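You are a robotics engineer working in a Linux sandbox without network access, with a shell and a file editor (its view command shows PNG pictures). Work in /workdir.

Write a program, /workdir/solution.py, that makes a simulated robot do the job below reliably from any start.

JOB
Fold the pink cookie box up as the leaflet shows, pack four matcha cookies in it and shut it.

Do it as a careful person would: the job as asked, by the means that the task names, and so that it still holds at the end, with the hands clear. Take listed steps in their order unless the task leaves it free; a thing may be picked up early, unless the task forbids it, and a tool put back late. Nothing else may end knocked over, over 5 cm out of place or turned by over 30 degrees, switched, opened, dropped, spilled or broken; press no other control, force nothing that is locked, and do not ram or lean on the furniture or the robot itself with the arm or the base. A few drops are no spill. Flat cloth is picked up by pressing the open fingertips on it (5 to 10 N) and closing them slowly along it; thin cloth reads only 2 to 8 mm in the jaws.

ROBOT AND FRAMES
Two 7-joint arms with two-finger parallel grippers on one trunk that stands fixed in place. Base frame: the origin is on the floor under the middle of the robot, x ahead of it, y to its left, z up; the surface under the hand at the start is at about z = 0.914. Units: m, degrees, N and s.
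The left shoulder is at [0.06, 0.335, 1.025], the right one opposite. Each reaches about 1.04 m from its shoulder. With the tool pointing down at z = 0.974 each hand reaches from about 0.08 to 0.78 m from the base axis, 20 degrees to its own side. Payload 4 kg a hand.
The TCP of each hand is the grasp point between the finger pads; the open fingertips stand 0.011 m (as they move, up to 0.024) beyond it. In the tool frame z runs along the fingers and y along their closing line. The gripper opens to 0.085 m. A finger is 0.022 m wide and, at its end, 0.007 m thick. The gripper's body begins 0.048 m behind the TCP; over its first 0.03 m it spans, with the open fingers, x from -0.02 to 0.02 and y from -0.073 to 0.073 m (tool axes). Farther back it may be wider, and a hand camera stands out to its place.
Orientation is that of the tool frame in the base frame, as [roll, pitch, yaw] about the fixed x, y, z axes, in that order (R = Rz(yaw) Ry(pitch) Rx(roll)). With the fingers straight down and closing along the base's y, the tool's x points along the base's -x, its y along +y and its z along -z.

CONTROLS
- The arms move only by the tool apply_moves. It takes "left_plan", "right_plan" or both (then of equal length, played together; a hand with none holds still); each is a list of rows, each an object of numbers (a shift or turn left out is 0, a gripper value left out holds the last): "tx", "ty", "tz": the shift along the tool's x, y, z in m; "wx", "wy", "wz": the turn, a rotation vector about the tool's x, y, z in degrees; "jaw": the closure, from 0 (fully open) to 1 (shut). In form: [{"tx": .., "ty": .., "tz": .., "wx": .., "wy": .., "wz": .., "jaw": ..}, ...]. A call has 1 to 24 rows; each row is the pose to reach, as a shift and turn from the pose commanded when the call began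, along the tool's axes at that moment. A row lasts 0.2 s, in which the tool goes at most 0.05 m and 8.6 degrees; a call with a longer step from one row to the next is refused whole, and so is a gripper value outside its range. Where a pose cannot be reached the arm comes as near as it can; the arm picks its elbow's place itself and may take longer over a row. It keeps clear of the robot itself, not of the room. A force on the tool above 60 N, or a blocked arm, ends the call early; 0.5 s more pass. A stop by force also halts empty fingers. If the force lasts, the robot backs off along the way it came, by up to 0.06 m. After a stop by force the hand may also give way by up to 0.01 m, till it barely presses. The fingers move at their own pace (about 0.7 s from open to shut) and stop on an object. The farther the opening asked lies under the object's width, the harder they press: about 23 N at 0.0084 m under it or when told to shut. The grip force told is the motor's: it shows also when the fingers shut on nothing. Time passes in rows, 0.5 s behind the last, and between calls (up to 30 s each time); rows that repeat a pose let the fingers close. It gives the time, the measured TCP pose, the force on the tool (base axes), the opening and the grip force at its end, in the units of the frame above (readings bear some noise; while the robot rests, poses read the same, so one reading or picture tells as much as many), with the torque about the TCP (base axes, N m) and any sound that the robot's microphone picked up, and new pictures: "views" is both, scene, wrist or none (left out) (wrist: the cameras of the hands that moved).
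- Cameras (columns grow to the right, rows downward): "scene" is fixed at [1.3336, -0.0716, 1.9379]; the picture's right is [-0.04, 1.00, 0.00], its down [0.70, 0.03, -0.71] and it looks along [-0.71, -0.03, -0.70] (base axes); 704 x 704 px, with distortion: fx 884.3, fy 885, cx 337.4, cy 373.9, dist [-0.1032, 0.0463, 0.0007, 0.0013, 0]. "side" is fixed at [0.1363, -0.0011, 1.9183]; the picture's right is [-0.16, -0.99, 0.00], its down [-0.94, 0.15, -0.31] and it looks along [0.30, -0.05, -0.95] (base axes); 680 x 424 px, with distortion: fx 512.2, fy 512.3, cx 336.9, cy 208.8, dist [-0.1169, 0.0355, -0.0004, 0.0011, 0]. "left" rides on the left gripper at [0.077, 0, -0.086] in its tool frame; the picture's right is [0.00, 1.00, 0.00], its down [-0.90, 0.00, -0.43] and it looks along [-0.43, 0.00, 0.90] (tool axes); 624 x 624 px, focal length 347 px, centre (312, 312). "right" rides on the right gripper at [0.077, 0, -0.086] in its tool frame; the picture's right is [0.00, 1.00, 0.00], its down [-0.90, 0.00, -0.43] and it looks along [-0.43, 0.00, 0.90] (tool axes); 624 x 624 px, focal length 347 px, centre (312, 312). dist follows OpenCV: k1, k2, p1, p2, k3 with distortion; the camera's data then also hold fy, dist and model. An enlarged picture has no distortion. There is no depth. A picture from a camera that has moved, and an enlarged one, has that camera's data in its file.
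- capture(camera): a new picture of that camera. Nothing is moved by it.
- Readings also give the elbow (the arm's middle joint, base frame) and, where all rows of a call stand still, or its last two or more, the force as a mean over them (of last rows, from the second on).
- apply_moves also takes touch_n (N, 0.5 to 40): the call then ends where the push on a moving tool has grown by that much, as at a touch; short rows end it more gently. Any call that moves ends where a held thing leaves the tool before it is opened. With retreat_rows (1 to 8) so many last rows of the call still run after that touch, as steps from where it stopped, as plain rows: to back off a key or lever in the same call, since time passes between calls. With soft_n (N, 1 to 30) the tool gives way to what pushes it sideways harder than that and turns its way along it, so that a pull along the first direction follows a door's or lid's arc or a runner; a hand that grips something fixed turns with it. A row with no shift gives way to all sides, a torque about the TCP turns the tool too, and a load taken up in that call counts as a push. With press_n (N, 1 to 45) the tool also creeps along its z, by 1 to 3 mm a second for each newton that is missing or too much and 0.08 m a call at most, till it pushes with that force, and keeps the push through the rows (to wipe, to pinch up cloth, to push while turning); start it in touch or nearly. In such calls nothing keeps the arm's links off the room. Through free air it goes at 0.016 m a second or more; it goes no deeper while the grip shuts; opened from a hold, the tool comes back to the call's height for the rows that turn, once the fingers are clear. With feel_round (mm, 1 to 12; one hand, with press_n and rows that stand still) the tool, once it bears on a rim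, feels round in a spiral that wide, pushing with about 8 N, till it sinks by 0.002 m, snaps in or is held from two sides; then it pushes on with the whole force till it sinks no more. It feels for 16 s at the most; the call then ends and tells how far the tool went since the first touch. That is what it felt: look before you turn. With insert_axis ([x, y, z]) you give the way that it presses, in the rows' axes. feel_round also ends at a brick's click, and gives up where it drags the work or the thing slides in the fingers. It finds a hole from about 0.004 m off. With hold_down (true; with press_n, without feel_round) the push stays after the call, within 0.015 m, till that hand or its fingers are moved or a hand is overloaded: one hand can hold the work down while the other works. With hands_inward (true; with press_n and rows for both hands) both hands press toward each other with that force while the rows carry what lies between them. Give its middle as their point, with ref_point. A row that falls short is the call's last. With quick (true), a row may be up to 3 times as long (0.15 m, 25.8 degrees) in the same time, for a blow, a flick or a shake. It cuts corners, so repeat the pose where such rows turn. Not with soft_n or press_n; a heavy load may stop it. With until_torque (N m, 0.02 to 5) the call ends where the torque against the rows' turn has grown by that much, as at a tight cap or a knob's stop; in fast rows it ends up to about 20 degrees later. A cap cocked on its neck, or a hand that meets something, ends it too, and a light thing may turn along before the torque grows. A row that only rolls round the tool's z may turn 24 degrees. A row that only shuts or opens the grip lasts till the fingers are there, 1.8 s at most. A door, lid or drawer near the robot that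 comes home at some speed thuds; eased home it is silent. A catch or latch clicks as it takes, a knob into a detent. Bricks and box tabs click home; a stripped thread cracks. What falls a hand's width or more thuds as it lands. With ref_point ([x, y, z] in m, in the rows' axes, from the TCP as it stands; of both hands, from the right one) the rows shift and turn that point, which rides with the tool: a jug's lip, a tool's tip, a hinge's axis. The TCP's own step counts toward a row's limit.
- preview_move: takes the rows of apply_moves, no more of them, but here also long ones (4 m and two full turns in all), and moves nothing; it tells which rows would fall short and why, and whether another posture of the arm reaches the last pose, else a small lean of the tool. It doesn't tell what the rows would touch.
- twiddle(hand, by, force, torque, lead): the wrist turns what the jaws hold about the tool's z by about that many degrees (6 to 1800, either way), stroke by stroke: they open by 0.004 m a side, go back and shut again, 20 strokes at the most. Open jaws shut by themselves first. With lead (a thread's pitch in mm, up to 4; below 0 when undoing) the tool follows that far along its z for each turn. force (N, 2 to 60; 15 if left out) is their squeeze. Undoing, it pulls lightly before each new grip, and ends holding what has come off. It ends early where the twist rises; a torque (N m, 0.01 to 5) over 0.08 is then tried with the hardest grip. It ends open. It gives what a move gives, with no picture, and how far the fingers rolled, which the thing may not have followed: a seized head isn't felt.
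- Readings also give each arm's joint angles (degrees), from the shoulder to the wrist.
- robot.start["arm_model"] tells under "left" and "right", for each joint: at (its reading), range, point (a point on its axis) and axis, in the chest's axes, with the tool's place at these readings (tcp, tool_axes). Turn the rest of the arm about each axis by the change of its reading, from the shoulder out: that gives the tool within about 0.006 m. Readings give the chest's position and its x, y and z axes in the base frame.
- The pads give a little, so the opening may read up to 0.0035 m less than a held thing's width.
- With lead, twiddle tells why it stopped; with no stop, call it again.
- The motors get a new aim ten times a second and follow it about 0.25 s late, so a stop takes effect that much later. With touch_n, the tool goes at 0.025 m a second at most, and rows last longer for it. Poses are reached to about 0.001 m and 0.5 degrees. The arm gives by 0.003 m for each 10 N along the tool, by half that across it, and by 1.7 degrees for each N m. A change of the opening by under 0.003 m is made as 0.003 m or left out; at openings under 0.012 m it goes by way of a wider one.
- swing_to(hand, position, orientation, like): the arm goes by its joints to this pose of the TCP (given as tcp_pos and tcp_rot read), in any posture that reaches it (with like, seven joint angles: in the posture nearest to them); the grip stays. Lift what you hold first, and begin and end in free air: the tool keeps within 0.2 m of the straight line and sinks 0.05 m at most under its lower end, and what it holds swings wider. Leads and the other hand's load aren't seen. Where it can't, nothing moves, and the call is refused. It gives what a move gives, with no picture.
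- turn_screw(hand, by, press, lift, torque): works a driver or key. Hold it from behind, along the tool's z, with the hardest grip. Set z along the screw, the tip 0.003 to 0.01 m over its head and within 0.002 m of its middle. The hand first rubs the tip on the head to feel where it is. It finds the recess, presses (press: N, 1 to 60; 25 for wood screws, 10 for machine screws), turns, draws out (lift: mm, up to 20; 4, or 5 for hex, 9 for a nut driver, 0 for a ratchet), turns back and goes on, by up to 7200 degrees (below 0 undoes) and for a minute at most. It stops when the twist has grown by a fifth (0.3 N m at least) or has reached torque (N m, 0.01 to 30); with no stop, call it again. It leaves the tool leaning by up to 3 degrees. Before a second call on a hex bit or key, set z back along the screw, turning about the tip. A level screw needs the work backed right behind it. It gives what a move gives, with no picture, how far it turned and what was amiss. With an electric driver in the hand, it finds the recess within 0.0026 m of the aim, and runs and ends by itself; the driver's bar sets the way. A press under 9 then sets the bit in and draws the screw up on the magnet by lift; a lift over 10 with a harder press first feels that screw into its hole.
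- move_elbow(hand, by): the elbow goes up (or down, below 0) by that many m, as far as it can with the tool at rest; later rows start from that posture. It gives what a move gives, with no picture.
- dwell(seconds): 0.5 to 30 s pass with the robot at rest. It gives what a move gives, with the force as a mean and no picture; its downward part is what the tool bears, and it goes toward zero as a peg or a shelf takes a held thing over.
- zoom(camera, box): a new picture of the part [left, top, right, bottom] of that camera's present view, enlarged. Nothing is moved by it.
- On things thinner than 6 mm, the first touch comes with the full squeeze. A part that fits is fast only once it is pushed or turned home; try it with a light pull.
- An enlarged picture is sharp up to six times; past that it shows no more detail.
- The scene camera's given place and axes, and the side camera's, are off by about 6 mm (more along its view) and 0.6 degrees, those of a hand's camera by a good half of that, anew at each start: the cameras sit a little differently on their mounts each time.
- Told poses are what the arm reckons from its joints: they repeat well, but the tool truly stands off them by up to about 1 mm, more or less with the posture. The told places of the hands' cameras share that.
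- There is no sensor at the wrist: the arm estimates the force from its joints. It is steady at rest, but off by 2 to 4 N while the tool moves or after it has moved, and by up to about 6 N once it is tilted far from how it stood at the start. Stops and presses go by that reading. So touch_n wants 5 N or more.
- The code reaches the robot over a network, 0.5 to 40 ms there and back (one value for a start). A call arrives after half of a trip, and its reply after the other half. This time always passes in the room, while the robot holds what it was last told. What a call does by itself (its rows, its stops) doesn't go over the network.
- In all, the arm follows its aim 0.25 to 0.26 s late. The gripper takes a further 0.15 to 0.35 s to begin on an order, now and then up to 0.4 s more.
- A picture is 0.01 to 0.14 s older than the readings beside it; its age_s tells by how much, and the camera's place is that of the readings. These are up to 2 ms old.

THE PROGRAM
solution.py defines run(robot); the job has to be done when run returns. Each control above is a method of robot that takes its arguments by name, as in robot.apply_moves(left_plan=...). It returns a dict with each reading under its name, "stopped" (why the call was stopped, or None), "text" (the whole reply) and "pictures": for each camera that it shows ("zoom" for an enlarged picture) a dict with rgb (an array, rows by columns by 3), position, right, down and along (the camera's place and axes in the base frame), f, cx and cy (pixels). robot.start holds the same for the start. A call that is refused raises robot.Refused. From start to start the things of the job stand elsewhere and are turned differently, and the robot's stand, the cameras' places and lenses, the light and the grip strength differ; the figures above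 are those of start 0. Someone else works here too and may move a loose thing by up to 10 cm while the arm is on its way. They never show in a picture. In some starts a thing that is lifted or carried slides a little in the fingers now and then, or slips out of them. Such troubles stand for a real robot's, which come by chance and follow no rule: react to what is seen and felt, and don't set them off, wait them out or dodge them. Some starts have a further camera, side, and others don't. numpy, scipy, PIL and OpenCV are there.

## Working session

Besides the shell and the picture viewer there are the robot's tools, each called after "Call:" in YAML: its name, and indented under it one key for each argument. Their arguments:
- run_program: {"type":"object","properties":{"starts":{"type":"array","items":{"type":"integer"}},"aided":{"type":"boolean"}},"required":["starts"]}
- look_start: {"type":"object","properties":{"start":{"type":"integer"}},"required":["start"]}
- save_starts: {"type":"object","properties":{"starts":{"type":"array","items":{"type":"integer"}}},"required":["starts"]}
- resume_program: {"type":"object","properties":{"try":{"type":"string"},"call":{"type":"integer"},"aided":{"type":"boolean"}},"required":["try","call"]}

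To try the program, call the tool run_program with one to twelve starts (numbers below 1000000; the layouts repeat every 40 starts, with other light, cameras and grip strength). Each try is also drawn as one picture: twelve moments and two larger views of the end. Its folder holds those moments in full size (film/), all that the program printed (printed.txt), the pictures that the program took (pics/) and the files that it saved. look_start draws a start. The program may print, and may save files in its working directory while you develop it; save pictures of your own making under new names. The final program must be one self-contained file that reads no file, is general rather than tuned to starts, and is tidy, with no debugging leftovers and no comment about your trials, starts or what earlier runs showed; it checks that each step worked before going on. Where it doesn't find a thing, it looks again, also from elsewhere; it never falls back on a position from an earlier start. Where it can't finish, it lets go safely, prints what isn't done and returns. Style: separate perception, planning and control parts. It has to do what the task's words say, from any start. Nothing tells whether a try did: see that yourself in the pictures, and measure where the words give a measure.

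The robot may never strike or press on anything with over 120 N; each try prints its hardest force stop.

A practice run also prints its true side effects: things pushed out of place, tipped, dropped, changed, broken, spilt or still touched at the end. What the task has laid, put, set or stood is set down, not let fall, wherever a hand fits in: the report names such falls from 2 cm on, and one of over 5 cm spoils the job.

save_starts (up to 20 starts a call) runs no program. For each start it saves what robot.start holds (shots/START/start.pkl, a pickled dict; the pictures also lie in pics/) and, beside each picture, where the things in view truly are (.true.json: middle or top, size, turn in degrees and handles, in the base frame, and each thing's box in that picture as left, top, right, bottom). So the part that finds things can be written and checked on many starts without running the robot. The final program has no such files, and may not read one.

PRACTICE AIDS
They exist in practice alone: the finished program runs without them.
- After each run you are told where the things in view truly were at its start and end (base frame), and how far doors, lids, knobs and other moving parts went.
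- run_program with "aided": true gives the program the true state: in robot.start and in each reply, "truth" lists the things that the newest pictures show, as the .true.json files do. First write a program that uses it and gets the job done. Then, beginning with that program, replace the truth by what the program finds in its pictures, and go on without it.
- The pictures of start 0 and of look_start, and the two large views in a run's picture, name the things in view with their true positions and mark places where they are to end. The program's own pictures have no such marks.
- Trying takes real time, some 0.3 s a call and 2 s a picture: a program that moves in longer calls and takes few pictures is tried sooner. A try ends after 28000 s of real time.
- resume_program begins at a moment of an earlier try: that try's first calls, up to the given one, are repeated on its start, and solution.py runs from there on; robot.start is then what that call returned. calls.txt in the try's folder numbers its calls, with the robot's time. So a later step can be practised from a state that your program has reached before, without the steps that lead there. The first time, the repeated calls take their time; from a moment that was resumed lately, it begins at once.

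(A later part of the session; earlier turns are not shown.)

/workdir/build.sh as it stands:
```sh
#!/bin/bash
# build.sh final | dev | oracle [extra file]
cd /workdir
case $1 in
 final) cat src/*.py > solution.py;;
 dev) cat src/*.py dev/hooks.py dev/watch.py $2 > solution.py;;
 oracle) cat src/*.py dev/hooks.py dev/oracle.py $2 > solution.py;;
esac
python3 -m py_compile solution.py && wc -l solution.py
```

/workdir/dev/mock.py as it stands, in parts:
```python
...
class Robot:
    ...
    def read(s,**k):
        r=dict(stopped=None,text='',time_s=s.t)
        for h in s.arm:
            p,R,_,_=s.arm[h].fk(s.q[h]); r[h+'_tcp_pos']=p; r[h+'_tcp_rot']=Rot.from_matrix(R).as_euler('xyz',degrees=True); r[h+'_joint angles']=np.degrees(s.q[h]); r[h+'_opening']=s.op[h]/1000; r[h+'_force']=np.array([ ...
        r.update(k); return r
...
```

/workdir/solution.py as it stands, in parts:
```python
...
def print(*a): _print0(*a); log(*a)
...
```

```bash
cd /workdir && sed -n 1,330p src/e_job.py
```

```text
# ======================================================================================
# The job
# ======================================================================================

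TRIES = 3
OTHER = {LEFT: RIGHT, RIGHT: LEFT}
OUTWARD = {LEFT: 1, RIGHT: -1}
HOLD_FORCE = 35.0
SPRING_BACK = 0.57          # the share of a fold that stays once it has been held for a while
CARD_READING, COOKIE_READING = 2.8, 48.2                # the jaws' opening when they hold one
ON_BASE = {LEFT: (0, 45, 24), RIGHT: (0, -40, 20)}      # where a hand pins the box, and how it leans
ON_LID = {LEFT: (0, -185, 24), RIGHT: (0, -175, 27)}


class Job:
    """Each step looks at the box, acts, looks again and is repeated if it fell short."""

    def __init__(self, robot):
        self.arms = Arms(robot)
        self.eyes = Eyes(self.arms)
        self.holder = None      # the hand that pins the box,
        self.pin = None         # and where
        self.first_y = None     # where the blank lay; the room's right side is clear from there
        self.grasp = None       # where the last cookie was taken
        self.filled = []        # the slots in which a cookie has been set down
        self.turns_left = 4     # how often cookies may still be turned over

    @property
    def box(self):
        return self.eyes.box

    def stages(self):
        """Each stage's name, its method and the folds that it changes. A stage skips what is already done."""
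        return [("finding the box", self.survey, []),
                ("folding the sides", self.fold_sides, ["near side", "far side"]),
                ("folding the ears", self.fold_ears, EARS),
                ("folding the front wall", self.fold_front_wall, ["front wall"] + DOUBLE_WALL),
                ("folding the back wall", self.fold_back_wall, ["back wall"]),
                ("folding the flap and wings", self.fold_flap_and_wings, ["flap", "near wing", "far wing"]),
                ("setting the tray level", self.lower_tray, ["back wall"]),
                ("packing the cookies", self.pack_cookies, []),
                ("shutting the lid", self.shut_lid, ["back wall", "lid", "flap"])]

    def attempt(self, stage, panels):
        """Do a stage; after a setback, take the hands away, look afresh and take it up again."""
        for tries_left in range(TRIES - 1, -1, -1):
            try:
                if tries_left < TRIES - 1:
                    self.start_afresh(panels)
                return stage()
            except (JobError, self.arms.robot.Refused):
                if not tries_left:
                    raise

    def start_afresh(self, panels):
        self.clear_hands()
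        if self.eyes.counter:
            self.view_from(LEFT, self.box.x, self.box.y, 200, 180)
            self.look(LEFT, {panel: self.box[panel] for panel in panels})
            self.park(LEFT)

    # ---- Getting about and looking

    def go(self, hand, *poses, **options):
        """Go through poses in the box frame."""
        return self.arms.follow(hand, [self.box.frame @ pose for pose in poses], **options)

    def safe_height(self):
        top = max(corners[:, 2].max() for corners in self.box.panel_corners().values()) if self.box else 0
        return max(top + 55, COUNTER_Z + 125)

    def above(self, hand, pose):
        return self.arms.raised(hand, self.box.frame @ pose, self.safe_height())

    def rise(self, hand):
        self.arms.rise(hand, self.safe_height())

    def withdraw(self, hand):
        """Draw a low hand back along its fingers before it rises, so that it lifts no panel."""
        if self.arms.tip(hand)[2] < COUNTER_Z + 70:
            self.arms.follow(hand, [backed_off(self.arms.aim[hand], 55)], step=STEADY)
        self.rise(hand)

    def park(self, hand):
        self.arms.travel(hand, parking(hand, self.box), self.safe_height(), opening=0)

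    def look(self, hand, expected=None):
        """Find where the box is now; `expected` gives the folds that have just been changed."""
        expected = expected or {}
        self.eyes.box = self.box.folded(expected)
        views = self.eyes.views(hand, *self.eyes.fixed)
        if self.eyes.track(views, list(expected)):
            return
        pose = self.arms.aim[hand]
        self.arms.rise(hand, pose[2, 3] + 90)
        views += self.eyes.views(LEFT, RIGHT, *self.eyes.fixed)
        self.arms.follow(hand, [pose])
        if not self.eyes.track(views, list(expected), last_chance=True):
            raise JobError("the box can't be made out")

    def approach(self, hand, pose, opening=0.0, swivel=None):
        """Hover over a pose in the box frame, and follow the box if it has been moved meanwhile."""
        for _ in range(TRIES + 1):
            goal = self.box.frame @ pose
            self.arms.travel(hand, self.above(hand, pose), self.safe_height(), opening, swivel)
            self.look(hand)
            moved = np.linalg.norm((self.box.frame @ pose - goal)[:2, 3])
            if moved < 15:
                if moved > 2:
                    self.arms.follow(hand, [self.above(hand, pose)])
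                return
        raise JobError("the box doesn't stay put")

    def view_from(self, hand, x, y, height, yaw):
        self.arms.travel(hand, view_pose(self.arms.models[hand], x, y, height, yaw), self.safe_height(), opening=0)
        return self.eyes.views(hand, *self.eyes.fixed)

    def survey(self):
        """Find the blank, the cookies and the free part of the counter, and calibrate the cameras."""
        views = self.eyes.views(LEFT, RIGHT, *self.eyes.fixed)
        for hand in (LEFT, RIGHT):
            self.arms.centre_wrist(hand)
            self.park(hand)
        for _ in range(TRIES):
            self.search(views)
            views = [view for view in views if not view.on_hand] + self.eyes.views(*self.eyes.fixed)
            for hand in (RIGHT, LEFT):
                for x, y, height, yaw in SURVEY[hand]:
                    views += self.view_from(hand, self.box.x + x, self.box.y + y, height, yaw)
                self.park(hand)
            if self.eyes.survey(views):
                self.first_y = self.box.y
                return
            views = self.eyes.views(*self.eyes.fixed)
        raise JobError("the views of the blank don't agree")

    def search(self, views):
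        """Find the blank in the views, or else from over the counter."""
        for hand, y, yaw in ((RIGHT, -250, -180), (LEFT, 150, 180), (None, 0, 0)):
            if self.eyes.find_blank(views):
                return
            if hand:
                views = views + self.view_from(hand, 520, y, 240, yaw)
                self.park(hand)
        raise JobError("no flat pink blank is in sight")

    # ---- Holding and shifting the box

    def hold(self, hand, pin):
        """Pin the box to the counter with shut fingers; the wrist leans away from the other hand."""
        if (self.holder, self.pin) == (hand, pin):
            return
        if self.holder != OTHER[hand]:
            self.let_go()
            self.park(OTHER[hand])
        x, y, lean = pin
        upright = hand_pose((x, y, 9), 180, (0, OUTWARD[hand] * lean))
        pose = inverse(self.box.frame) @ eased(self.arms.models[hand], self.box.frame @ upright)
        self.approach(hand, pose)
        self.go(hand, pose, step=STEADY)
        self.arms.press(hand, (0, 0, -1), HOLD_FORCE, [self.arms.aim[hand]] * 9, hold_down=True)
        if self.arms.tip(hand)[2] > COUNTER_Z + 11:
            raise JobError("the fingers don't come down on the card")
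        self.let_go()
        self.holder, self.pin = hand, pin

    def keep_hold(self):
        """Pin the box anew if the hold has given way or the box isn't under it as planned."""
        hand = self.holder
        place = apply(inverse(self.box.frame), self.arms.tip(hand))
        if self.arms.force(hand)[2] < HOLD_FORCE / 2 or np.linalg.norm(place[:2] - self.pin[:2]) > 20:
            self.let_go()
            self.hold(hand, self.pin)

    def let_go(self):
        """Lift the hand that pins the box, slowly at first."""
        hand, self.holder = self.holder, None
        if hand:
            self.arms.rise(hand, self.arms.aim[hand][2, 3] + 30, SLOW)
            self.rise(hand)
            self.arms.resync(hand)

    def pinch(self):
        """Take the box by its near side."""
        for _ in range(TRIES):
            self.approach(RIGHT, PINCH, PINCH_OPENING)
            self.go(RIGHT, PINCH, step=STEADY)
            self.arms.grip(RIGHT, 0)
            if self.arms.holds(RIGHT, CARD_READING):
                return
            self.unpinch()
        raise JobError("the fingers don't get hold of the side")

    def unpinch(self):
        self.arms.grip(RIGHT, PINCH_OPENING)
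        self.withdraw(RIGHT)

    def slide(self, route):
        """Draw the pinched box through the places of a route."""
        for place in route:
            path = [between(self.box, place, share).frame @ PINCH for share in np.linspace(0, 1, 7)[1:]]
            held = self.arms.follow(RIGHT, path, step=STEADY, holding=CARD_READING)
            self.eyes.box = carried(self.box, PINCH, self.arms.aim[RIGHT])
            if not held:
                return

    def put_in_place(self, y, margin):
        """Slide the box to where both hands can work on it, as near to `y` as the cookies allow."""
        def route():
            return plan_slide(self.box, self.eyes.counter, self.eyes.cookies, y, self.first_y - 50, margin)

        for _ in range(TRIES):
            if is_near(self.box, route()[-1]):
                return
            self.let_go()
            self.park(LEFT)
            self.pinch()
            self.slide(route())
            self.unpinch()
            self.look(RIGHT)

    # ---- Folding

    def pick_up_edge(self, stroke):
        """Press on the cut edge of a flat panel and let friction take it up, so that it stays ajar."""
        self.go(stroke.hand, shift(*stroke.outward * 12) @ stroke.lifting(0), stroke.lifting(0), step=CREEP)
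        path = [stroke.lifting(0)] * 3 + [stroke.lifting(rock / 5, rock) for rock in (5, 10, 15, 20)]
        path += [stroke.lifting(4, 20, twist) for twist in (0, -1)]
        path += [stroke.lifting(angle, 20, -1) for angle in np.linspace(7, stroke.ajar, 15)]
        if stroke.force:
            inward = -self.box.frame[:3, :3] @ stroke.outward
            self.arms.press(stroke.hand, inward, stroke.force, [self.box.frame @ pose for pose in path])
        else:
            self.go(stroke.hand, *path, step=STEADY)
            self.arms.wait(4)
        self.go(stroke.hand, stroke.beside(stroke.length + 8, stroke.length * sin(stroke.ajar)), step=STEADY, pause=1)
        self.arms.resync(stroke.hand)
        return stroke.ajar / 2

    def push_over(self, stroke, push_to, seconds):
        rest = push_to * SPRING_BACK
        self.go(stroke.hand, *[stroke.pushing(a) for a in steps(self.box[stroke.panel] - 4, push_to, 8)], step=8)
        self.arms.wait(seconds)
        self.go(stroke.hand, *[stroke.pushing(a, 8) for a in steps(push_to, rest - 30, 5)[1:]], step=SLOW)
        return rest

    def fold_by_edge(self, panel, pins, push_to, least, seconds):
        """Fold a panel well past its place, so that it springs back to `least` or more."""
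        stroke = EDGE_STROKES[panel]
        hand = stroke.hand
        if self.box[panel] >= least:
            return
        self.hold(OTHER[hand], pins[OTHER[hand]])
        self.approach(hand, stroke.outside(self.box[panel]))
        for _ in range(2 * TRIES):
            self.keep_hold()
            angle = self.box[panel]
            self.arms.travel(hand, self.above(hand, stroke.outside(angle)), self.safe_height(), opening=0)
            self.go(hand, stroke.outside(angle), step=2 * STEADY)
            if angle > 0.8 * least:
                push_to = min(172.0, push_to + (least + 3 - angle) / SPRING_BACK)
            if angle < 14 or not stroke.force:
                expected = {panel: self.pick_up_edge(stroke)}
            else:
                expected = {panel: self.push_over(stroke, push_to, seconds)}
                expected.update({ear: -15 for ear in EARS if PANELS[ear].parent == panel})
            self.rise(hand)
            self.look(hand, expected)
            if self.box[panel] >= least:
                return
        raise JobError(f"the {panel} doesn't stay folded")

    def fold_sides(self):
        self.fold_by_edge("near side", ON_BASE, 151, 78, 15)
        self.put_in_place(max(self.first_y, -100), margin=8)
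        self.fold_by_edge("far side", ON_BASE, 156, 78, 15)

    def fold_ear(self, hand, ear, push_to):
        for _ in range(TRIES):
            if self.box[ear] >= 76:
                return
            self.hold(OTHER[hand], ON_BASE[OTHER[hand]])
            angles = steps(self.box[ear] - 6, push_to, 9)
            start, *path = easiest(self.arms.models[hand], self.box, (
                [ear_pose(self.box, ear, angles[0], OUTWARD[hand] * lean, gap=7)]
                + [ear_pose(self.box, ear, angle, OUTWARD[hand] * lean) for angle in angles]
                for lean in (0, 10, 20, 30)))
            self.approach(hand, start)
            self.go(hand, start, step=2 * STEADY)
            self.go(hand, *path, step=STEADY)
            self.arms.wait(5)
            self.go(hand, *[pose for pose, angle in zip(path, angles) if angle > 62][::-1], step=STEADY)
            self.rise(hand)
            self.look(hand, {ear: push_to * SPRING_BACK})
            push_to = min(168, push_to + 8)
        if self.box[ear] < 76:
            raise JobError(f"the {ear} doesn't stay folded")

    def fold_ears(self):
        for ear in ("far back ear", "near back ear"):
            self.fold_ear(RIGHT, ear, 160)
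        for ear in ("far front ear", "near front ear"):
            self.fold_ear(LEFT, ear, 150)

    def level_ears(self):
        """Press the front ears down, which stands the sides upright; else the wall's top rides on them."""
        self.approach(LEFT, on_front_ears(66), MAX_OPENING)
        self.go(LEFT, on_front_ears(66), step=2 * STEADY)
        self.go(LEFT, on_front_ears(46), step=SLOW)
        self.arms.wait(4)
        self.rise(LEFT)
        self.look(LEFT, {"near side": 88, "far side": 88})

    def roll_front_wall(self):
        """Raise the front wall and roll its top and the inner wall over the ears."""
        if self.box["wall top"] + self.box["inner wall"] < 45:
            angle = self.box["front wall"] - 4
            start = shift(y=20) @ wall_lift(angle, 0)
            self.approach(LEFT, start)
            self.go(LEFT, start, step=2 * STEADY)
            self.go(LEFT, *[wall_lift(a, 0) for a in steps(angle, 88, 6)], step=STEADY)
            ways = [Way(wall_lift(88, opening), opening) for opening in (18, 36, 55)]
            ways += [wall_roll(angle) for angle in (30, 60, 90)]
        else:
            start = wall_gather(WALL * cos(self.box["front wall"]) + 6)
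            self.approach(LEFT, start.pose, start.opening)
            self.go(LEFT, start.pose, step=2 * STEADY)
            ways = [wall_gather(0)]
        for way in ways + [wall_roll(angle) for angle in (110, 130, 150, 160, 170, 180)]:
```

```bash
cd /workdir && sed -n 331,620p src/e_job.py
```

```text
            self.go(LEFT, way.pose, step=5, opening=way.opening, pause=2)
        self.arms.grip(LEFT, 0)
        self.arms.press(LEFT, (0, 0, -1), 27, [self.arms.aim[LEFT]] * 8)     # draws the tabs into their slots
        self.arms.grip(LEFT, 30)
        self.rise(LEFT)

    def latch_front_wall(self):
        """Press on the wall's top, which sends the tabs home."""
        top = hand_pose((0, HALF_Y - WALL_TOP, 58), 180, (0, 10))
        self.arms.travel(LEFT, self.above(LEFT, top), self.safe_height(), opening=0)
        self.go(LEFT, top, step=2 * STEADY)
        self.arms.press(LEFT, (0, 0, -1), 22, [self.arms.aim[LEFT]] * 8)
        self.rise(LEFT)

    def fold_front_wall(self):
        self.hold(RIGHT, ON_BASE[RIGHT])
        if self.box["front wall"] < 20:
            self.level_ears()
            self.fold_by_edge("front wall", ON_BASE, 0, 20, 0)
        for _ in range(TRIES):
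            if self.box["front wall"] < 80:
                self.arms.heard = ""
            self.keep_hold()
            if self.arms.heard.count("click") < 2:
                self.roll_front_wall()
                self.look(LEFT, {"front wall": 90, "wall top": 84, "inner wall": 95})
            if self.box["front wall"] > 80:
                self.latch_front_wall()
                if self.arms.heard.count("click") >= 2:
                    self.eyes.box = replace(self.box.folded(TRAY), locked=True)
                    return
        raise JobError("the front wall doesn't lock")

    def fold_back_wall(self):
        """Hold the lid flat and tip the tray over the back crease."""
        if self.box["back wall"] < 10:
            self.put_in_place(max(self.first_y + 20, -110), margin=35)
        self.hold(RIGHT, ON_LID[RIGHT])
        self.eyes.box = replace(self.box, tipped=True)
        for _ in range(TRIES):
            angles = steps(max(0, self.box["back wall"] - 3), 89, 3)
            start, *path = easiest(self.arms.models[LEFT], self.box, (
                [tray_push(angles[0], lean, gap=17)] + [tray_push(angle, lean) for angle in angles]
                for lean in ((0, 20), (-10, 25), (-18, 30), (-25, 35))))
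            self.approach(LEFT, start)
            self.keep_hold()
            self.go(LEFT, start, step=2 * STEADY)
            self.go(LEFT, path[0], step=CREEP)
            self.go(LEFT, *path[1:], step=STEADY)
            self.arms.wait(8)
            back = [pose for pose, angle in zip(path, angles) if angle > 56][::-1]
            self.go(LEFT, *back, shift(y=30, z=30) @ back[-1], step=STEADY)
            self.eyes.box = self.box.folded({"back wall": 48})
            self.rise(LEFT)
            self.look(LEFT, {"back wall": 48})
            if self.box["back wall"] > 35:
                return
        raise JobError("the back wall doesn't stay folded")

    def fold_flap_and_wings(self):
        self.let_go()
        self.hold(LEFT, ON_LID[LEFT])
        self.eyes.box = replace(self.box, tipped=True)
        self.fold_by_edge("flap", ON_LID, 106, 48, 5)
        for wing in ("near wing", "far wing"):
            self.fold_by_edge(wing, ON_LID, 168, 88, 5)
        self.let_go()
        self.park(LEFT)

    def lower_tray(self):
        """Press the tipped tray back onto the counter, which lifts the lid again."""
        for _ in range(TRIES):
            start, *path = [tray_press(angle) for angle in steps(self.box["back wall"] + 12, 0, 4)]
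            self.approach(RIGHT, start)
            if self.box.tipped:
                self.go(RIGHT, start, step=2 * STEADY)
                self.go(RIGHT, *path, step=CREEP, pause=2)
                self.eyes.box = replace(self.box, tipped=False)
                self.rise(RIGHT)
                self.look(RIGHT, {"back wall": self.box["back wall"]})
            if not self.box.tipped:
                self.park(RIGHT)
                return
        raise JobError("the tray doesn't stay level")

    # ---- Packing

    def search_cookies(self):
        """Look over the counter from high up, on both sides of the box."""
        for y in (330, 130, -70):
            self.eyes.spot_cookies(self.view_from(LEFT, self.box.x + 30, self.box.y + y, 240, 90))
            if len(self.eyes.cookies) >= len(SLOTS):
                return

    def close_in(self, cookie, grasp):
        """Come down over a cookie, looking on the way.

        Returns where it is now, or None if it is gone, and whether its chips are up.
        """
        self.arms.travel(LEFT, shift(z=55) @ grasp, self.safe_height(), COOKIE_OPENING)
        seen = cookie
        for height, tolerance in ((55, 15), (28, 6)):
            self.arms.follow(LEFT, [shift(*seen - cookie + (0, 0, height)) @ grasp], step=STEADY)
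            views = self.eyes.views(LEFT)
            self.eyes.spot_cookies(views)
            before, seen = seen, min(self.eyes.cookies, key=lambda place: np.linalg.norm(place - cookie), default=None)
            if seen is None or np.linalg.norm(seen - before) > tolerance:
                return None, False
        return seen, shows_chips(views[0], seen)

    def grip_cookie(self, *path):
        """Go to the last of the poses and grip there. False if no cookie is held."""
        self.grasp = path[-1]
        self.arms.follow(LEFT, list(path), step=STEADY)
        self.arms.grip(LEFT, COOKIE_GRIP)
        if self.arms.holds(LEFT, COOKIE_READING):
            return True
        self.arms.grip(LEFT, COOKIE_RELEASE)
        return False

    def carry_cookie(self, goal):
        """Take the held cookie to over a pose. False if it slips out."""
        poses = [self.arms.aim[LEFT]] + rows_between(LEFT, self.arms.aim[LEFT], goal, 15)
        path = [eased(self.arms.models[LEFT], at_carrying_height(self.box, pose)) for pose in poses]
        return self.arms.follow(LEFT, path, step=20, pause=1, holding=COOKIE_READING)

    def set_cookie_down(self, goal):
        """False if the cookie slips out before it is down."""
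        held = self.carry_cookie(goal) and self.arms.follow(LEFT, [goal], step=STEADY, holding=COOKIE_READING)
        if held:
            self.arms.grip(LEFT, COOKIE_RELEASE)
        return held

    def place_cookie(self, slot, lean):
        """Stop short of the box to see where it is now, then lift the held cookie in."""
        pose = cookie_pose((slot.x, slot.y, CARD + 3), slot.yaw, lean)
        outside = distance_to_box(self.box, [self.arms.tip(LEFT)])[0] > 0
        if outside and not self.carry_cookie(self.box.frame @ shift(y=HALF_Y + 85 - slot.y) @ pose):
            return
        self.look(LEFT)
        if self.set_cookie_down(self.box.frame @ pose):
            self.filled.append(slot)

    def turn_cookie_over(self, cookie):
        self.turns_left -= 1
        grasp, *path = turning_path(cookie)
        self.arms.travel(LEFT, shift(z=40) @ grasp, self.safe_height(), COOKIE_OPENING)
        if self.grip_cookie(grasp) and self.arms.follow(LEFT, path, step=STEADY, pause=1, holding=COOKIE_READING):
            self.arms.grip(LEFT, COOKIE_OPENING)
        self.arms.rise(LEFT, COUNTER_Z + 70, STEADY)
        self.arms.travel(LEFT, view_pose(self.arms.models[LEFT], *cookie[:2], 200, 135), self.safe_height())

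    def fetch_cookie(self, cookie, slot):
        """Put a cookie in the slot. One that lies chips down is first taken to a free place, and turned over there."""
        others = [other for other in self.eyes.cookies if other is not cookie]
        yaw, lean = choose_grasp(self.arms.models[LEFT], cookie, slot.lean, others, self.box, self.eyes.counter)
        seen, chips_up = self.close_in(cookie, cookie_pose(cookie, yaw, lean))
        if seen is None:
            return
        self.eyes.forget_cookie(seen)
        grasp, place = cookie_pose(seen, yaw, lean), turning_place(self.box, self.eyes.counter, others)
        if chips_up or not self.turns_left:
            if self.grip_cookie(shift(z=22) @ grasp, grasp):
                self.place_cookie(slot, lean)
        elif abs(seen[0] - place[0]) < 35 and seen[1] > place[1] - 15:
            self.turn_cookie_over(seen)
        elif self.grip_cookie(shift(z=22) @ grasp, grasp):
            self.set_cookie_down(cookie_pose(place + (0, 0, 3), 180, lean))

    def take_stock(self):
        """The free slots and the loose cookies. One that fell into the box is loose: it may lie askew."""
        def lies_in(slot, cookie):
            return slot_distance(self.box, slot, cookie) < 12

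        views = self.eyes.views(LEFT, *self.eyes.fixed)
        self.eyes.track(views, [])
        self.eyes.spot_cookies(views)
        if len(self.eyes.cookies) < len(SLOTS):
            self.search_cookies()
        self.filled = [slot for slot in self.filled if any(lies_in(slot, cookie) for cookie in self.eyes.cookies)]
        return ([slot for slot in SLOTS if slot not in self.filled],
                [cookie for cookie in self.eyes.cookies if not any(lies_in(slot, cookie) for slot in self.filled)])

    def pack_cookies(self):
        for _ in range(5 * len(SLOTS)):
            free, loose = self.take_stock()
            if not free:
                return
            if not loose:
                break
            self.fetch_cookie(*next_to_pack(self.arms.models[LEFT], self.box, loose, free))
            self.rise(LEFT)
        raise JobError("a cookie is missing from the box")

    # ---- Shutting

    def stop_box(self, hand, end, gap):
        """Set the open fingers against the front or back wall, from `gap` away."""
        self.approach(hand, wall_stop(end, gap), STOP_OPENING)
        self.go(hand, wall_stop(end, gap), step=2 * STEADY)
        self.go(hand, wall_stop(end), step=8)

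    def bend_lid(self):
        """Raise the back wall by the lid and bend the lid over till its wings hook behind the ears."""
        back, lid = self.box["back wall"], self.box["lid"]
        self.stop_box(LEFT, 1, 10)
        self.approach(RIGHT, lid_push(back, lid, gap=35))
        self.go(RIGHT, lid_push(back, lid, gap=35), step=2 * STEADY)
        self.go(RIGHT, *[lid_push(a, lid + 4) for a in steps(back - 2, 90, 5)],
                *[lid_push(90, a, 85) for a in steps(lid + 4, 76, 6)], step=STEADY)
        self.arms.wait(8)
        self.go(RIGHT, lid_push(90, 68, 85), step=CREEP)
        self.go(LEFT, shift(y=35, z=25) @ wall_stop(1), shift(y=60, z=110) @ wall_stop(1))
        self.eyes.box = self.box.folded({"back wall": 84, "lid": 74})

    def take_over_lid(self):
        """The left hand takes over holding the lid down, and the right one goes behind the back wall."""
        ways = [lid_tuck(angle, 62, opening=STOP_OPENING).pose for angle in (56, 63, 69)]
        self.arms.travel(LEFT, self.above(LEFT, ways[0]), self.safe_height(), STOP_OPENING)
        self.look(LEFT, {"back wall": 84, "lid": 74})
        self.go(LEFT, *ways, step=STEADY)
        self.go(RIGHT, lid_push(90, 45, 75), step=STEADY)
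        self.go(RIGHT, shift(z=75) @ wall_stop(-1, 25), wall_stop(-1, 25), step=2 * STEADY, opening=STOP_OPENING)
        self.go(RIGHT, wall_stop(-1), step=SLOW)

    def tuck_lid(self):
        """Bring the lid down with one finger while the other bends the flap in behind the front wall."""
        for way in (lid_tuck(68, 50), lid_tuck(68, 80), lid_tuck(69, 108), lid_tuck(74, 110), lid_tuck(79, 106),
                    lid_tuck(83, 85, 12), lid_tuck(84, 60, 12, 50)):
            self.go(LEFT, way.pose, step=5, opening=way.opening, pause=2)
        self.arms.rise(LEFT, self.arms.aim[LEFT][2, 3] + 30, SLOW)
        self.rise(LEFT)
        self.look(LEFT, {"back wall": 87, "lid": 86, "flap": 90})

    def press_lid(self):
        self.go(LEFT, hand_pose((0, 50, 85), 180, (0, 10)), opening=0, pause=3)
        self.go(LEFT, hand_pose((0, 50, 51.5), 180, (0, 10)), step=SLOW)
        self.arms.wait(8)
        self.arms.rise(LEFT, self.safe_height(), STEADY)

    def shut_lid(self):
        for _ in range(TRIES):
            if is_shut(self.box):
                return
            self.bend_lid()
            self.take_over_lid()
            self.tuck_lid()
            if self.box["lid"] > 78:
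                self.press_lid()
            self.go(RIGHT, wall_stop(-1, 45), step=STEADY)
            self.park(RIGHT)
            self.arms.wait(3)
            self.look(LEFT, {"back wall": 88, "lid": 92})
        if not is_shut(self.box):
            raise JobError("the lid doesn't stay shut")

    # ---- Ending

    def clear_hands(self):
        """Let go of everything and take both hands away."""
        self.let_go()
        if self.arms.holds(RIGHT, CARD_READING):
            self.unpinch()
        if self.grasp is not None and self.arms.holds(LEFT, COOKIE_READING):
            self.set_cookie_down(shift(z=3) @ self.grasp)
        for hand in (LEFT, RIGHT):
            self.withdraw(hand)
        for hand in (LEFT, RIGHT):
            self.park(hand)


def run(robot):
    job = Job(robot)
    stages = job.stages()
    for number, (_, stage, panels) in enumerate(stages):
        try:
            job.attempt(stage, panels)
        except (JobError, robot.Refused) as error:
            print(f"Stopped: {error}. Not done: {', '.join(name for name, *_ in stages[number:])}.")
            break
    else:
        print("The box is folded, packed with four cookies and shut.")
    try:
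        job.clear_hands()
    except (JobError, robot.Refused) as error:
        print(f"The hands couldn't be taken clear: {error}.")
```

```bash
cd /workdir && ./build.sh final && awk 'length > 120 {print FILENAME": "FNR": "length}' solution.py; python3 -m pyflakes solution.py 2>/dev/null; python3 - <<'E'
import ast,re,collections
src=open('solution.py').read()
t=ast.parse(src)
names=set()
for n in ast.walk(t):
    if isinstance(n,(ast.FunctionDef,ast.ClassDef)): names.add(n.name)
for n in t.body:
    if isinstance(n,ast.Assign):
        for x in ast.walk(n.targets[0]):
            if isinstance(x,ast.Name): names.add(x.id)
    if isinstance(n,(ast.Import,ast.ImportFrom)):
        for a in n.names: names.add(a.asname or a.name)
for n in ast.walk(t):
    if isinstance(n,ast.Attribute) and isinstance(n.ctx,ast.Store): names.add(n.attr)
for nm in sorted(names):
    c=len(re.findall(r'\b'+re.escape(nm)+r'\b',src))
    if c<2: print('unused',nm)
# unused args / locals
for f in ast.walk(t):
    if isinstance(f,ast.FunctionDef):
        loads={x.id for x in ast.walk(f) if isinstance(x,ast.Name) and isinstance(x.ctx,ast.Load)}
        for a in f.args.args:
            if a.arg not in loads and a.arg!='self': print('unused arg',f.name,a.arg)
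        for x in ast.walk(f):
            if isinstance(x,ast.Name) and isinstance(x.ctx,ast.Store) and x.id not in loads and x.id!='_': print('unused local',f.name,x.id)
E
grep -n -i -E "truth|open\(|pickle|debug|trial|start [0-9]|imwrite|\.save" solution.py; md5sum solution.py
```

```text
1865 solution.py
unused __getitem__
unused run
0fe9759ef8048c964eeadd115917b739  solution.py
```

Call:
run_program:
  starts: [20,21,22,23,24,25,26,27,28,29,30,31]
  aided: false

```text
start 20: the program ran to its end; ended at 808 s after 540 calls; force stops 0; side effects: none; picture: runs/067_start20/film.png
truly, at the start (base frame, m): pink cookie box middle [0.485, -0.052, 0.915], turned -156.0 degrees; matcha cookie middle [0.452, 0.263, 0.923], turned -96.0 degrees; pink cookie box inside top [0.486, -0.054, 0.917], turned -156.0 degrees; matcha cookie middle [0.653, 0.152, 0.923], turned 93.0 degrees; matcha cookie middle [0.576, 0.202, 0.923], turned 59.0 degrees; matcha cookie middle [0.496, 0.172, 0.923], turned -20.0 degrees; pink cookie box right side middle [0.392, -0.094, 0.915], turned to -0.0 degrees (shut 90.0, open 0.0); pink cookie box right back ear middle [0.436, -0.191, 0.915], turned to 0.0 degrees (shut 90.0, open 0.0); pink cookie box back wall middle [0.529, -0.15, 0.915], turned to -0.0 degrees (shut 90.0, open 0.0); pink cookie box right front ear middle [0.348, 0.004, 0.915], turned to -0.0 degrees (shut 90.0, open 0.0); pink cookie box front wall middle [0.441, 0.045, 0.915], turned to -0.0 degrees (shut 90.0, open 0.0); pink cookie box right lid wing middle [0.489, -0.283, 0.915], turned to 0.0 degrees (shut 90.0, open 0.0); pink cookie box left side middle [0.578, -0.011, 0.915], turned to -0.0 degrees (shut 90.0, open 0.0); pink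 cookie box lid middle [0.571, -0.242, 0.915], turned to 0.0 degrees (shut 90.0, open 0.0); pink cookie box left back ear middle [0.621, -0.108, 0.915], turned to 0.0 degrees (shut 90.0, open 0.0); pink cookie box wall top middle [0.43, 0.071, 0.915], turned to -0.0 degrees (shut 90.0, open 0.0)
truly, at the end (base frame, m): pink cookie box middle [0.48, -0.031, 0.915], turned -179.0 degrees; pink cookie box inside top [0.48, -0.033, 0.917], turned -179.0 degrees; pink cookie box back wall middle [0.481, -0.114, 0.941], turned to 87.5 degrees (shut 90.0, open 0.0); pink cookie box left back ear middle [0.53, -0.109, 0.941], turned to 89.5 degrees (shut 90.0, open 0.0); pink cookie box right lid wing middle [0.411, -0.036, 0.946], turned to 97.5 degrees (shut 90.0, open 0.0); pink cookie box right side middle [0.403, -0.032, 0.941], turned to 89.6 degrees (shut 90.0, open 0.0); pink cookie box lid middle [0.48, -0.039, 0.965], turned to 93.1 degrees (shut 90.0, open 0.0); white rose middle [0.752, 0.536, 0.93], turned -103.0 degrees; pink cookie box left lid wing middle [0.55, -0.035, 0.945], turned to 95.1 degrees (shut 90.0, open 0.0); pink cookie box wall top middle [0.479, 0.047, 0.966], turned to 86.3 degrees (shut 90.0, open 0.0); white rose middle [0.776, 0.572, 0.942], turned -143.0 degrees; pink cookie box front wall middle [0.479, 0.05, 0.941], turned to 89.4 degrees (shut 90.0, open 0.0); pink cookie box left side middle [0.557, -0.031, 0.941], turned to 89.4 degrees (shut 90.0, open 0.0); pink cookie box inner wall middle [0.479, 0.043, 0.941], turned to 92.9 degrees (shut 90.0, open 0.0); pink cookie box lid flap middle [0.479, 0.039, 0.943], turned to 86.7 degrees (shut 90.0, open 0.0)
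truly, parts that move: pink cookie box right side turns from 90 (shut) to 0 (open) degrees: -0 at the start, -0 to 145.9 on the way, 89.6 at the end; pink cookie box right back ear turns from 90 (shut) to 0 (open) degrees: 0 at the start, -27.2 to 157.2 on the way, 89.4 at the end; pink cookie box back wall turns from 90 (shut) to 0 (open) degrees: -0 at the start, -0.1 to 90.5 on the way, 87.5 at the end; pink cookie box right front ear turns from 90 (shut) to 0 (open) degrees: -0 at the start, -27.2 to 150.8 on the way, 89.6 at the end; pink cookie box front wall turns from 90 (shut) to 0 (open) degrees: -0 at the start, -0 to 90.5 on the way, 89.4 at the end; pink cookie box right lid wing turns from 90 (shut) to 0 (open) degrees: 0 at the start, 0 to 167.4 on the way, 97.5 at the end; pink cookie box left side turns from 90 (shut) to 0 (open) degrees: -0 at the start, -0 to 146.5 on the way, 89.4 at the end; pink cookie box lid turns from 90 (shut) to 0 (open) degrees: 0 at the start, -0.3 to 93.1 on the way, 93.1 at the end
The box is folded, packed with four cookies and shut.

start 21: the program ran to its end; ended at 794 s after 526 calls; force stops 0; side effects: none; picture: runs/067_start21/film.png
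truly, at the start (base frame, m): pink cookie box middle [0.505, -0.078, 0.915], turned -173.0 degrees; matcha cookie middle [0.538, 0.198, 0.923], turned 2.0 degrees; pink cookie box inside top [0.505, -0.08, 0.917], turned -173.0 degrees; matcha cookie middle [0.622, 0.167, 0.923], turned 59.0 degrees; matcha cookie middle [0.445, 0.164, 0.923], turned -86.0 degrees; matcha cookie middle [0.698, 0.25, 0.923], turned 152.0 degrees; pink cookie box right side middle [0.404, -0.091, 0.915], turned to -0.0 degrees (shut 90.0, open 0.0); pink cookie box right back ear middle [0.418, -0.196, 0.915], turned to 0.0 degrees (shut 90.0, open 0.0); pink cookie box back wall middle [0.519, -0.184, 0.915], turned to -0.0 degrees (shut 90.0, open 0.0); pink cookie box right front ear middle [0.391, 0.016, 0.915], turned to -0.0 degrees (shut 90.0, open 0.0); pink cookie box front wall middle [0.492, 0.028, 0.915], turned to -0.0 degrees (shut 90.0, open 0.0); pink cookie box left side middle [0.606, -0.065, 0.915], turned to -0.0 degrees (shut 90.0, open 0.0); pink cookie box right lid wing middle [0.441, -0.299, 0.915], turned to 0.0 degrees (shut 90.0, open 0.0); pink cookie box wall top middle [0.488, 0.056, 0.915], turned to -0.0 degrees (shut 90.0, open 0.0); pink cookie box inner wall middle [0.485, 0.084, 0.915], turned to 0.0 degrees (shut 90.0, open 0.0); pink cookie box left back ear middle [0.619, -0.171, 0.915], turned to 0.0 degrees (shut 90.0, open 0.0)
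truly, at the end (base frame, m): pink cookie box middle [0.494, -0.059, 0.915], turned 179.0 degrees; pink cookie box back wall middle [0.493, -0.141, 0.941], turned to 87.6 degrees (shut 90.0, open 0.0); pink cookie box left back ear middle [0.542, -0.138, 0.941], turned to 89.4 degrees (shut 90.0, open 0.0); pink cookie box right lid wing middle [0.425, -0.062, 0.944], turned to 96.6 degrees (shut 90.0, open 0.0); pink cookie box right side middle [0.418, -0.057, 0.941], turned to 89.5 degrees (shut 90.0, open 0.0); pink cookie box lid middle [0.494, -0.066, 0.964], turned to 93.8 degrees (shut 90.0, open 0.0); pink cookie box left lid wing middle [0.564, -0.064, 0.944], turned to 96.1 degrees (shut 90.0, open 0.0); pink cookie box left side middle [0.571, -0.06, 0.941], turned to 89.5 degrees (shut 90.0, open 0.0); pink cookie box wall top middle [0.496, 0.02, 0.966], turned to 82.0 degrees (shut 90.0, open 0.0); pink cookie box lid flap middle [0.496, 0.012, 0.941], turned to 86.0 degrees (shut 90.0, open 0.0); pink cookie box inner wall middle [0.496, 0.016, 0.942], turned to 97.1 degrees (shut 90.0, open 0.0)
truly, parts that move: pink cookie box right side turns from 90 (shut) to 0 (open) degrees: -0 at the start, -0 to 144.2 on the way, 89.5 at the end; pink cookie box right back ear turns from 90 (shut) to 0 (open) degrees: 0 at the start, -22.4 to 157.4 on the way, 90.1 at the end; pink cookie box back wall turns from 90 (shut) to 0 (open) degrees: -0 at the start, -0.2 to 90.5 on the way, 87.6 at the end; pink cookie box right front ear turns from 90 (shut) to 0 (open) degrees: -0 at the start, -22.4 to 149.2 on the way, 89.6 at the end; pink cookie box front wall turns from 90 (shut) to 0 (open) degrees: -0 at the start, -0 to 90.6 on the way, 89.5 at the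 end; pink cookie box left side turns from 90 (shut) to 0 (open) degrees: -0 at the start, -0 to 146 on the way, 89.5 at the end; pink cookie box right lid wing turns from 90 (shut) to 0 (open) degrees: 0 at the start, 0 to 165.9 on the way, 96.6 at the end; pink cookie box wall top turns from 90 (shut) to 0 (open) degrees: -0 at the start, -0 to 98.2 on the way, 82 at the end
The box is folded, packed with four cookies and shut.

start 22: the program ran to its end; ended at 813 s after 535 calls; force stops 0; side effects: none; picture: runs/067_start22/film.png
truly, at the start (base frame, m): pink cookie box middle [0.444, -0.153, 0.915], turned 176.0 degrees; matcha cookie middle [0.307, 0.171, 0.923], turned -75.0 degrees; pink cookie box inside top [0.444, -0.155, 0.917], turned 176.0 degrees; matcha cookie middle [0.556, 0.169, 0.923], turned 100.0 degrees; matcha cookie middle [0.361, 0.085, 0.923], turned -16.0 degrees; matcha cookie middle [0.451, 0.128, 0.923], turned 63.0 degrees; pink cookie box right side middle [0.342, -0.145, 0.915], turned to -0.0 degrees (shut 90.0, open 0.0); pink cookie box right front ear middle [0.351, -0.038, 0.915], turned to -0.0 degrees (shut 90.0, open 0.0); pink cookie box front wall middle [0.452, -0.047, 0.915], turned to -0.0 degrees (shut 90.0, open 0.0); pink cookie box wall top middle [0.454, -0.018, 0.915], turned to -0.0 degrees (shut 90.0, open 0.0); pink cookie box right back ear middle [0.335, -0.251, 0.915], turned to 0.0 degrees (shut 90.0, open 0.0); pink cookie box inner wall middle [0.456, 0.009, 0.915], turned to 0.0 degrees (shut 90.0, open 0.0); pink cookie box back wall middle [0.436, -0.26, 0.915], turned to -0.0 degrees (shut 90.0, open 0.0); pink cookie box left side middle [0.545, -0.161, 0.915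], turned to -0.0 degrees (shut 90.0, open 0.0); pink cookie box left front ear middle [0.553, -0.054, 0.915], turned to -0.0 degrees (shut 90.0, open 0.0); pink cookie box left back ear middle [0.537, -0.267, 0.915], turned to 0.0 degrees (shut 90.0, open 0.0)
truly, at the end (base frame, m): pink cookie box middle [0.378, -0.111, 0.915], turned -180.0 degrees; pink cookie box back wall middle [0.379, -0.194, 0.941], turned to 87.6 degrees (shut 90.0, open 0.0); pink cookie box right back ear middle [0.33, -0.19, 0.941], turned to 89.4 degrees (shut 90.0, open 0.0); pink cookie box left back ear middle [0.428, -0.189, 0.941], turned to 89.4 degrees (shut 90.0, open 0.0); white rose middle [0.652, 0.486, 0.93], turned -103.0 degrees; white rose middle [0.676, 0.522, 0.942], turned -143.0 degrees; pink cookie box lid middle [0.378, -0.118, 0.964], turned to 93.3 degrees (shut 90.0, open 0.0); pink cookie box right lid wing middle [0.309, -0.115, 0.945], turned to 97.0 degrees (shut 90.0, open 0.0); pink cookie box right side middle [0.302, -0.111, 0.941], turned to 89.4 degrees (shut 90.0, open 0.0); pink cookie box left lid wing middle [0.448, -0.115, 0.945], turned to 95.7 degrees (shut 90.0, open 0.0); pink cookie box left side middle [0.455, -0.11, 0.941], turned to 89.4 degrees (shut 90.0, open 0.0); white rose middle [0.669, 0.449, 0.93], turned -99.0 degrees; white rose middle [0.712, 0.519, 0.943], turned -64.0 degrees; white rose middle [0.694, 0.473, 0.93], turned -96.0 degrees; pink cookie box wall top middle [0.378, -0.032, 0.966], turned to 88.9 degrees (shut 90.0, open 0.0); pink cookie box lid flap middle [0.378, -0.041, 0.943], turned to 86.4 degrees (shut 90.0, open 0.0)
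truly, parts that move: pink cookie box right side turns from 90 (shut) to 0 (open) degrees: -0 at the start, -0 to 146.1 on the way, 89.4 at the end; pink cookie box right front ear turns from 90 (shut) to 0 (open) degrees: -0 at the start, -27.9 to 150.3 on the way, 89.6 at the end; pink cookie box front wall turns from 90 (shut) to 0 (open) degrees: -0 at the start, -0 to 90.6 on the way, 89.4 at the end; pink cookie box wall top turns from 90 (shut) to 0 (open) degrees: -0 at the start, -0 to 98.2 on the way, 88.9 at the end; pink cookie box right back ear turns from 90 (shut) to 0 (open) degrees: 0 at the start, -27.9 to 157.4 on the way, 89.4 at the end; pink cookie box inner wall turns from 90 (shut) to 0 (open) degrees: 0 at the start, 0 to 110.2 on the way, 90.3 at the end; pink cookie box back wall turns from 90 (shut) to 0 (open) degrees: -0 at the start, -0.1 to 90.5 on the way, 87.6 at the end; pink cookie box left side turns from 90 (shut) to 0 (open) degrees: -0 at the start, -0 to 146.2 on the way, 89.4 at the end
The box is folded, packed with four cookies and shut.

start 23: the program ran to its end; ended at 797 s after 540 calls; force stops 0; side effects: none; picture: runs/067_start23/film.png
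truly, at the start (base frame, m): pink cookie box middle [0.483, -0.098, 0.915], turned 155.0 degrees; matcha cookie middle [0.365, 0.156, 0.923], turned -86.0 degrees; pink cookie box inside top [0.482, -0.099, 0.917], turned 155.0 degrees; matcha cookie middle [0.607, 0.127, 0.923], turned 115.0 degrees; matcha cookie middle [0.446, 0.122, 0.923], turned -20.0 degrees; matcha cookie middle [0.526, 0.122, 0.923], turned 50.0 degrees; pink cookie box right back ear middle [0.346, -0.151, 0.915], turned to 0.0 degrees (shut 90.0, open 0.0); pink cookie box right side middle [0.391, -0.055, 0.915], turned to -0.0 degrees (shut 90.0, open 0.0); pink cookie box back wall middle [0.438, -0.194, 0.915], turned to -0.0 degrees (shut 90.0, open 0.0); pink cookie box right lid wing middle [0.31, -0.25, 0.915], turned to 0.0 degrees (shut 90.0, open 0.0); pink cookie box lid middle [0.394, -0.286, 0.915], turned to 0.0 degrees (shut 90.0, open 0.0); pink cookie box right front ear middle [0.437, 0.043, 0.915], turned to -0.0 degrees (shut 90.0, open 0.0); pink cookie box left back ear middle [0.53, -0.237, 0.915], turned to 0.0 degrees (shut 90.0, open 0.0); pink cookie box front wall middle [0.528, -0.001, 0.915], turned to -0.0 degrees (shut 90.0, open 0.0); pink cookie box left side middle [0.575, -0.141, 0.915], turned to -0.0 degrees (shut 90.0, open 0.0); pink cookie box left lid wing middle [0.476, -0.328, 0.915], turned to 0.0 degrees (shut 90.0, open 0.0)
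truly, at the end (base frame, m): pink cookie box middle [0.451, -0.078, 0.915], turned -179.0 degrees; pink cookie box inside top [0.451, -0.08, 0.917], turned -179.0 degrees; pink cookie box back wall middle [0.451, -0.161, 0.941], turned to 87.6 degrees (shut 90.0, open 0.0); pink cookie box left back ear middle [0.5, -0.156, 0.941], turned to 89.4 degrees (shut 90.0, open 0.0); pink cookie box right lid wing middle [0.381, -0.083, 0.945], turned to 97.2 degrees (shut 90.0, open 0.0); pink cookie box lid middle [0.451, -0.086, 0.964], turned to 93.4 degrees (shut 90.0, open 0.0); pink cookie box right side middle [0.374, -0.079, 0.941], turned to 89.7 degrees (shut 90.0, open 0.0); white rose middle [0.702, 0.486, 0.93], turned -103.0 degrees; white rose middle [0.726, 0.522, 0.942], turned -143.0 degrees; pink cookie box left lid wing middle [0.521, -0.082, 0.945], turned to 95.0 degrees (shut 90.0, open 0.0); pink cookie box left side middle [0.527, -0.078, 0.941], turned to 89.4 degrees (shut 90.0, open 0.0); white rose middle [0.719, 0.449, 0.93], turned -99.0 degrees; pink cookie box wall top middle [0.45, 0.0, 0.966], turned to 88.8 degrees (shut 90.0, open 0.0); pink cookie box lid flap middle [0.45, -0.008, 0.943], turned to 86.3 degrees (shut 90.0, open 0.0); pink cookie box inner wall middle [0.45, -0.004, 0.941], turned to 90.3 degrees (shut 90.0, open 0.0); pink cookie box front wall middle [0.45, 0.003, 0.941], turned to 89.4 degrees (shut 90.0, open 0.0)
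truly, parts that move: pink cookie box right back ear turns from 90 (shut) to 0 (open) degrees: 0 at the start, -27 to 157.2 on the way, 90.2 at the end; pink cookie box right side turns from 90 (shut) to 0 (open) degrees: -0 at the start, -0 to 145.8 on the way, 89.7 at the end; pink cookie box back wall turns from 90 (shut) to 0 (open) degrees: -0 at the start, -0.1 to 90.5 on the way, 87.6 at the end; pink cookie box right lid wing turns from 90 (shut) to 0 (open) degrees: 0 at the start, 0 to 167 on the way, 97.2 at the end; pink cookie box lid turns from 90 (shut) to 0 (open) degrees: 0 at the start, -0.3 to 93.4 on the way, 93.4 at the end; pink cookie box right front ear turns from 90 (shut) to 0 (open) degrees: -0 at the start, -27 to 150.8 on the way, 89.6 at the end; pink cookie box left back ear turns from 90 (shut) to 0 (open) degrees: 0 at the start, -27.9 to 155.5 on the way, 89.4 at the end; pink cookie box front wall turns from 90 (shut) to 0 (open) degrees: -0 at the start, -0 to 90.5 on the way, 89.4 at the end
The box is folded, packed with four cookies and shut.

start 24: the program ran to its end; ended at 831 s after 551 calls; force stops 0; side effects: none; picture: runs/067_start24/film.png
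truly, at the start (base frame, m): pink cookie box middle [0.537, -0.204, 0.916], turned -171.0 degrees; matcha cookie middle [0.447, 0.06, 0.923], turned -12.0 degrees; pink cookie box inside top [0.537, -0.206, 0.917], turned -171.0 degrees; matcha cookie middle [0.526, 0.072, 0.923], turned 50.0 degrees; matcha cookie middle [0.607, 0.08, 0.923], turned 105.0 degrees; matcha cookie middle [0.357, 0.113, 0.923], turned -125.0 degrees; pink cookie box right side middle [0.436, -0.22, 0.916], turned to 0.2 degrees (shut 90.0, open 0.0); pink cookie box right front ear middle [0.419, -0.114, 0.916], turned to 0.2 degrees (shut 90.0, open 0.0); pink cookie box front wall middle [0.52, -0.099, 0.916], turned to 0.2 degrees (shut 90.0, open 0.0); pink cookie box wall top middle [0.515, -0.071, 0.916], turned to 0.1 degrees (shut 90.0, open 0.0); pink cookie box right back ear middle [0.453, -0.325, 0.916], turned to 0.0 degrees (shut 90.0, open 0.0); pink cookie box inner wall middle [0.511, -0.043, 0.916], turned to 0.0 degrees (shut 90.0, open 0.0); pink cookie box back wall middle [0.553, -0.31, 0.916], turned to -0.2 degrees (shut 90.0, open 0.0); pink cookie box left side middle [0.637, -0.188, 0.916], turned to -0.4 degrees (shut 90.0, open 0.0); pink cookie box left front ear middle [0.62, -0.082, 0.916], turned to 0.3 degrees (shut 90.0, open 0.0); white rose middle [0.718, 0.4, 0.93], turned -99.0 degrees
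truly, at the end (base frame, m): pink cookie box middle [0.459, -0.113, 0.915], turned 180.0 degrees; pink cookie box back wall middle [0.458, -0.195, 0.941], turned to 87.5 degrees (shut 90.0, open 0.0); pink cookie box left back ear middle [0.507, -0.191, 0.941], turned to 89.4 degrees (shut 90.0, open 0.0); pink cookie box right lid wing middle [0.389, -0.116, 0.945], turned to 97.0 degrees (shut 90.0, open 0.0); pink cookie box lid middle [0.459, -0.12, 0.965], turned to 93.1 degrees (shut 90.0, open 0.0); pink cookie box right side middle [0.382, -0.112, 0.941], turned to 89.4 degrees (shut 90.0, open 0.0); white rose middle [0.702, 0.436, 0.93], turned -103.0 degrees; pink cookie box left lid wing middle [0.529, -0.117, 0.945], turned to 95.4 degrees (shut 90.0, open 0.0); white rose middle [0.726, 0.472, 0.942], turned -143.0 degrees; pink cookie box left side middle [0.536, -0.113, 0.941], turned to 89.4 degrees (shut 90.0, open 0.0); pink cookie box wall top middle [0.459, -0.034, 0.965], turned to 91.5 degrees (shut 90.0, open 0.0); pink cookie box lid flap middle [0.459, -0.042, 0.943], turned to 86.6 degrees (shut 90.0, open 0.0); pink cookie box inner wall middle [0.459, -0.038, 0.941], turned to 87.7 degrees (shut 90.0, open 0.0); pink cookie box front wall middle [0.459, -0.031, 0.941], turned to 89.4 degrees (shut 90.0, open 0.0); white rose middle [0.718, 0.4, 0.93], turned -99.0 degrees
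truly, parts that move: pink cookie box right side turns from 90 (shut) to 0 (open) degrees: 0.2 at the start, 0.2 to 146.1 on the way, 89.4 at the end; pink cookie box right front ear turns from 90 (shut) to 0 (open) degrees: 0.2 at the start, -27.9 to 156.1 on the way, 89.6 at the end; pink cookie box front wall turns from 90 (shut) to 0 (open) degrees: 0.2 at the start, 0.1 to 90.5 on the way, 89.4 at the end; pink cookie box wall top turns from 90 (shut) to 0 (open) degrees: 0.1 at the start, 0 to 98.1 on the way, 91.5 at the end; pink cookie box right back ear turns from 90 (shut) to 0 (open) degrees: 0 at the start, -27.9 to 157.9 on the way, 90.8 at the end; pink cookie box inner wall turns from 90 (shut) to 0 (open) degrees: 0 at the start, 0 to 109.2 on the way, 87.7 at the end; pink cookie box back wall turns from 90 (shut) to 0 (open) degrees: -0.2 at the start, -0.5 to 90.5 on the way, 87.5 at the end; pink cookie box left side turns from 90 (shut) to 0 (open) degrees: -0.4 at the start, -0.4 to 146.1 on the way, 89.4 at the end
The box is folded, packed with four cookies and shut.

start 25: the program ran to its end; ended at 825 s after 544 calls; force stops 0; side effects: none; picture: runs/067_start25/film.png
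truly, at the start (base frame, m): pink cookie box middle [0.514, -0.173, 0.915], turned 177.0 degrees; matcha cookie middle [0.568, 0.066, 0.923], turned 47.0 degrees; pink cookie box inside top [0.514, -0.175, 0.917], turned 177.0 degrees; matcha cookie middle [0.666, 0.055, 0.923], turned 116.0 degrees; matcha cookie middle [0.401, 0.057, 0.923], turned -91.0 degrees; matcha cookie middle [0.486, 0.105, 0.923], turned -23.0 degrees; pink cookie box right side middle [0.413, -0.167, 0.915], turned to -0.0 degrees (shut 90.0, open 0.0); pink cookie box right front ear middle [0.419, -0.06, 0.915], turned to -0.0 degrees (shut 90.0, open 0.0); pink cookie box right back ear middle [0.407, -0.273, 0.915], turned to 0.0 degrees (shut 90.0, open 0.0); pink cookie box inner wall middle [0.524, -0.01, 0.915], turned to 0.0 degrees (shut 90.0, open 0.0); pink cookie box wall top middle [0.522, -0.038, 0.915], turned to -0.0 degrees (shut 90.0, open 0.0); pink cookie box front wall middle [0.52, -0.067, 0.915], turned to -0.0 degrees (shut 90.0, open 0.0); pink cookie box back wall middle [0.508, -0.28, 0.915], turned to -0.0 degrees (shut 90.0, open 0.0); pink cookie box right lid wing middle [0.411, -0.379, 0.915], turned to 0.0 degrees (shut 90.0, open 0.0); pink cookie box lid middle [0.502, -0.381, 0.915], turned to 0.0 degrees (shut 90.0, open 0.0); pink cookie box left side middle [0.616, -0.179, 0.915], turned to -0.0 degrees (shut 90.0, open 0.0)
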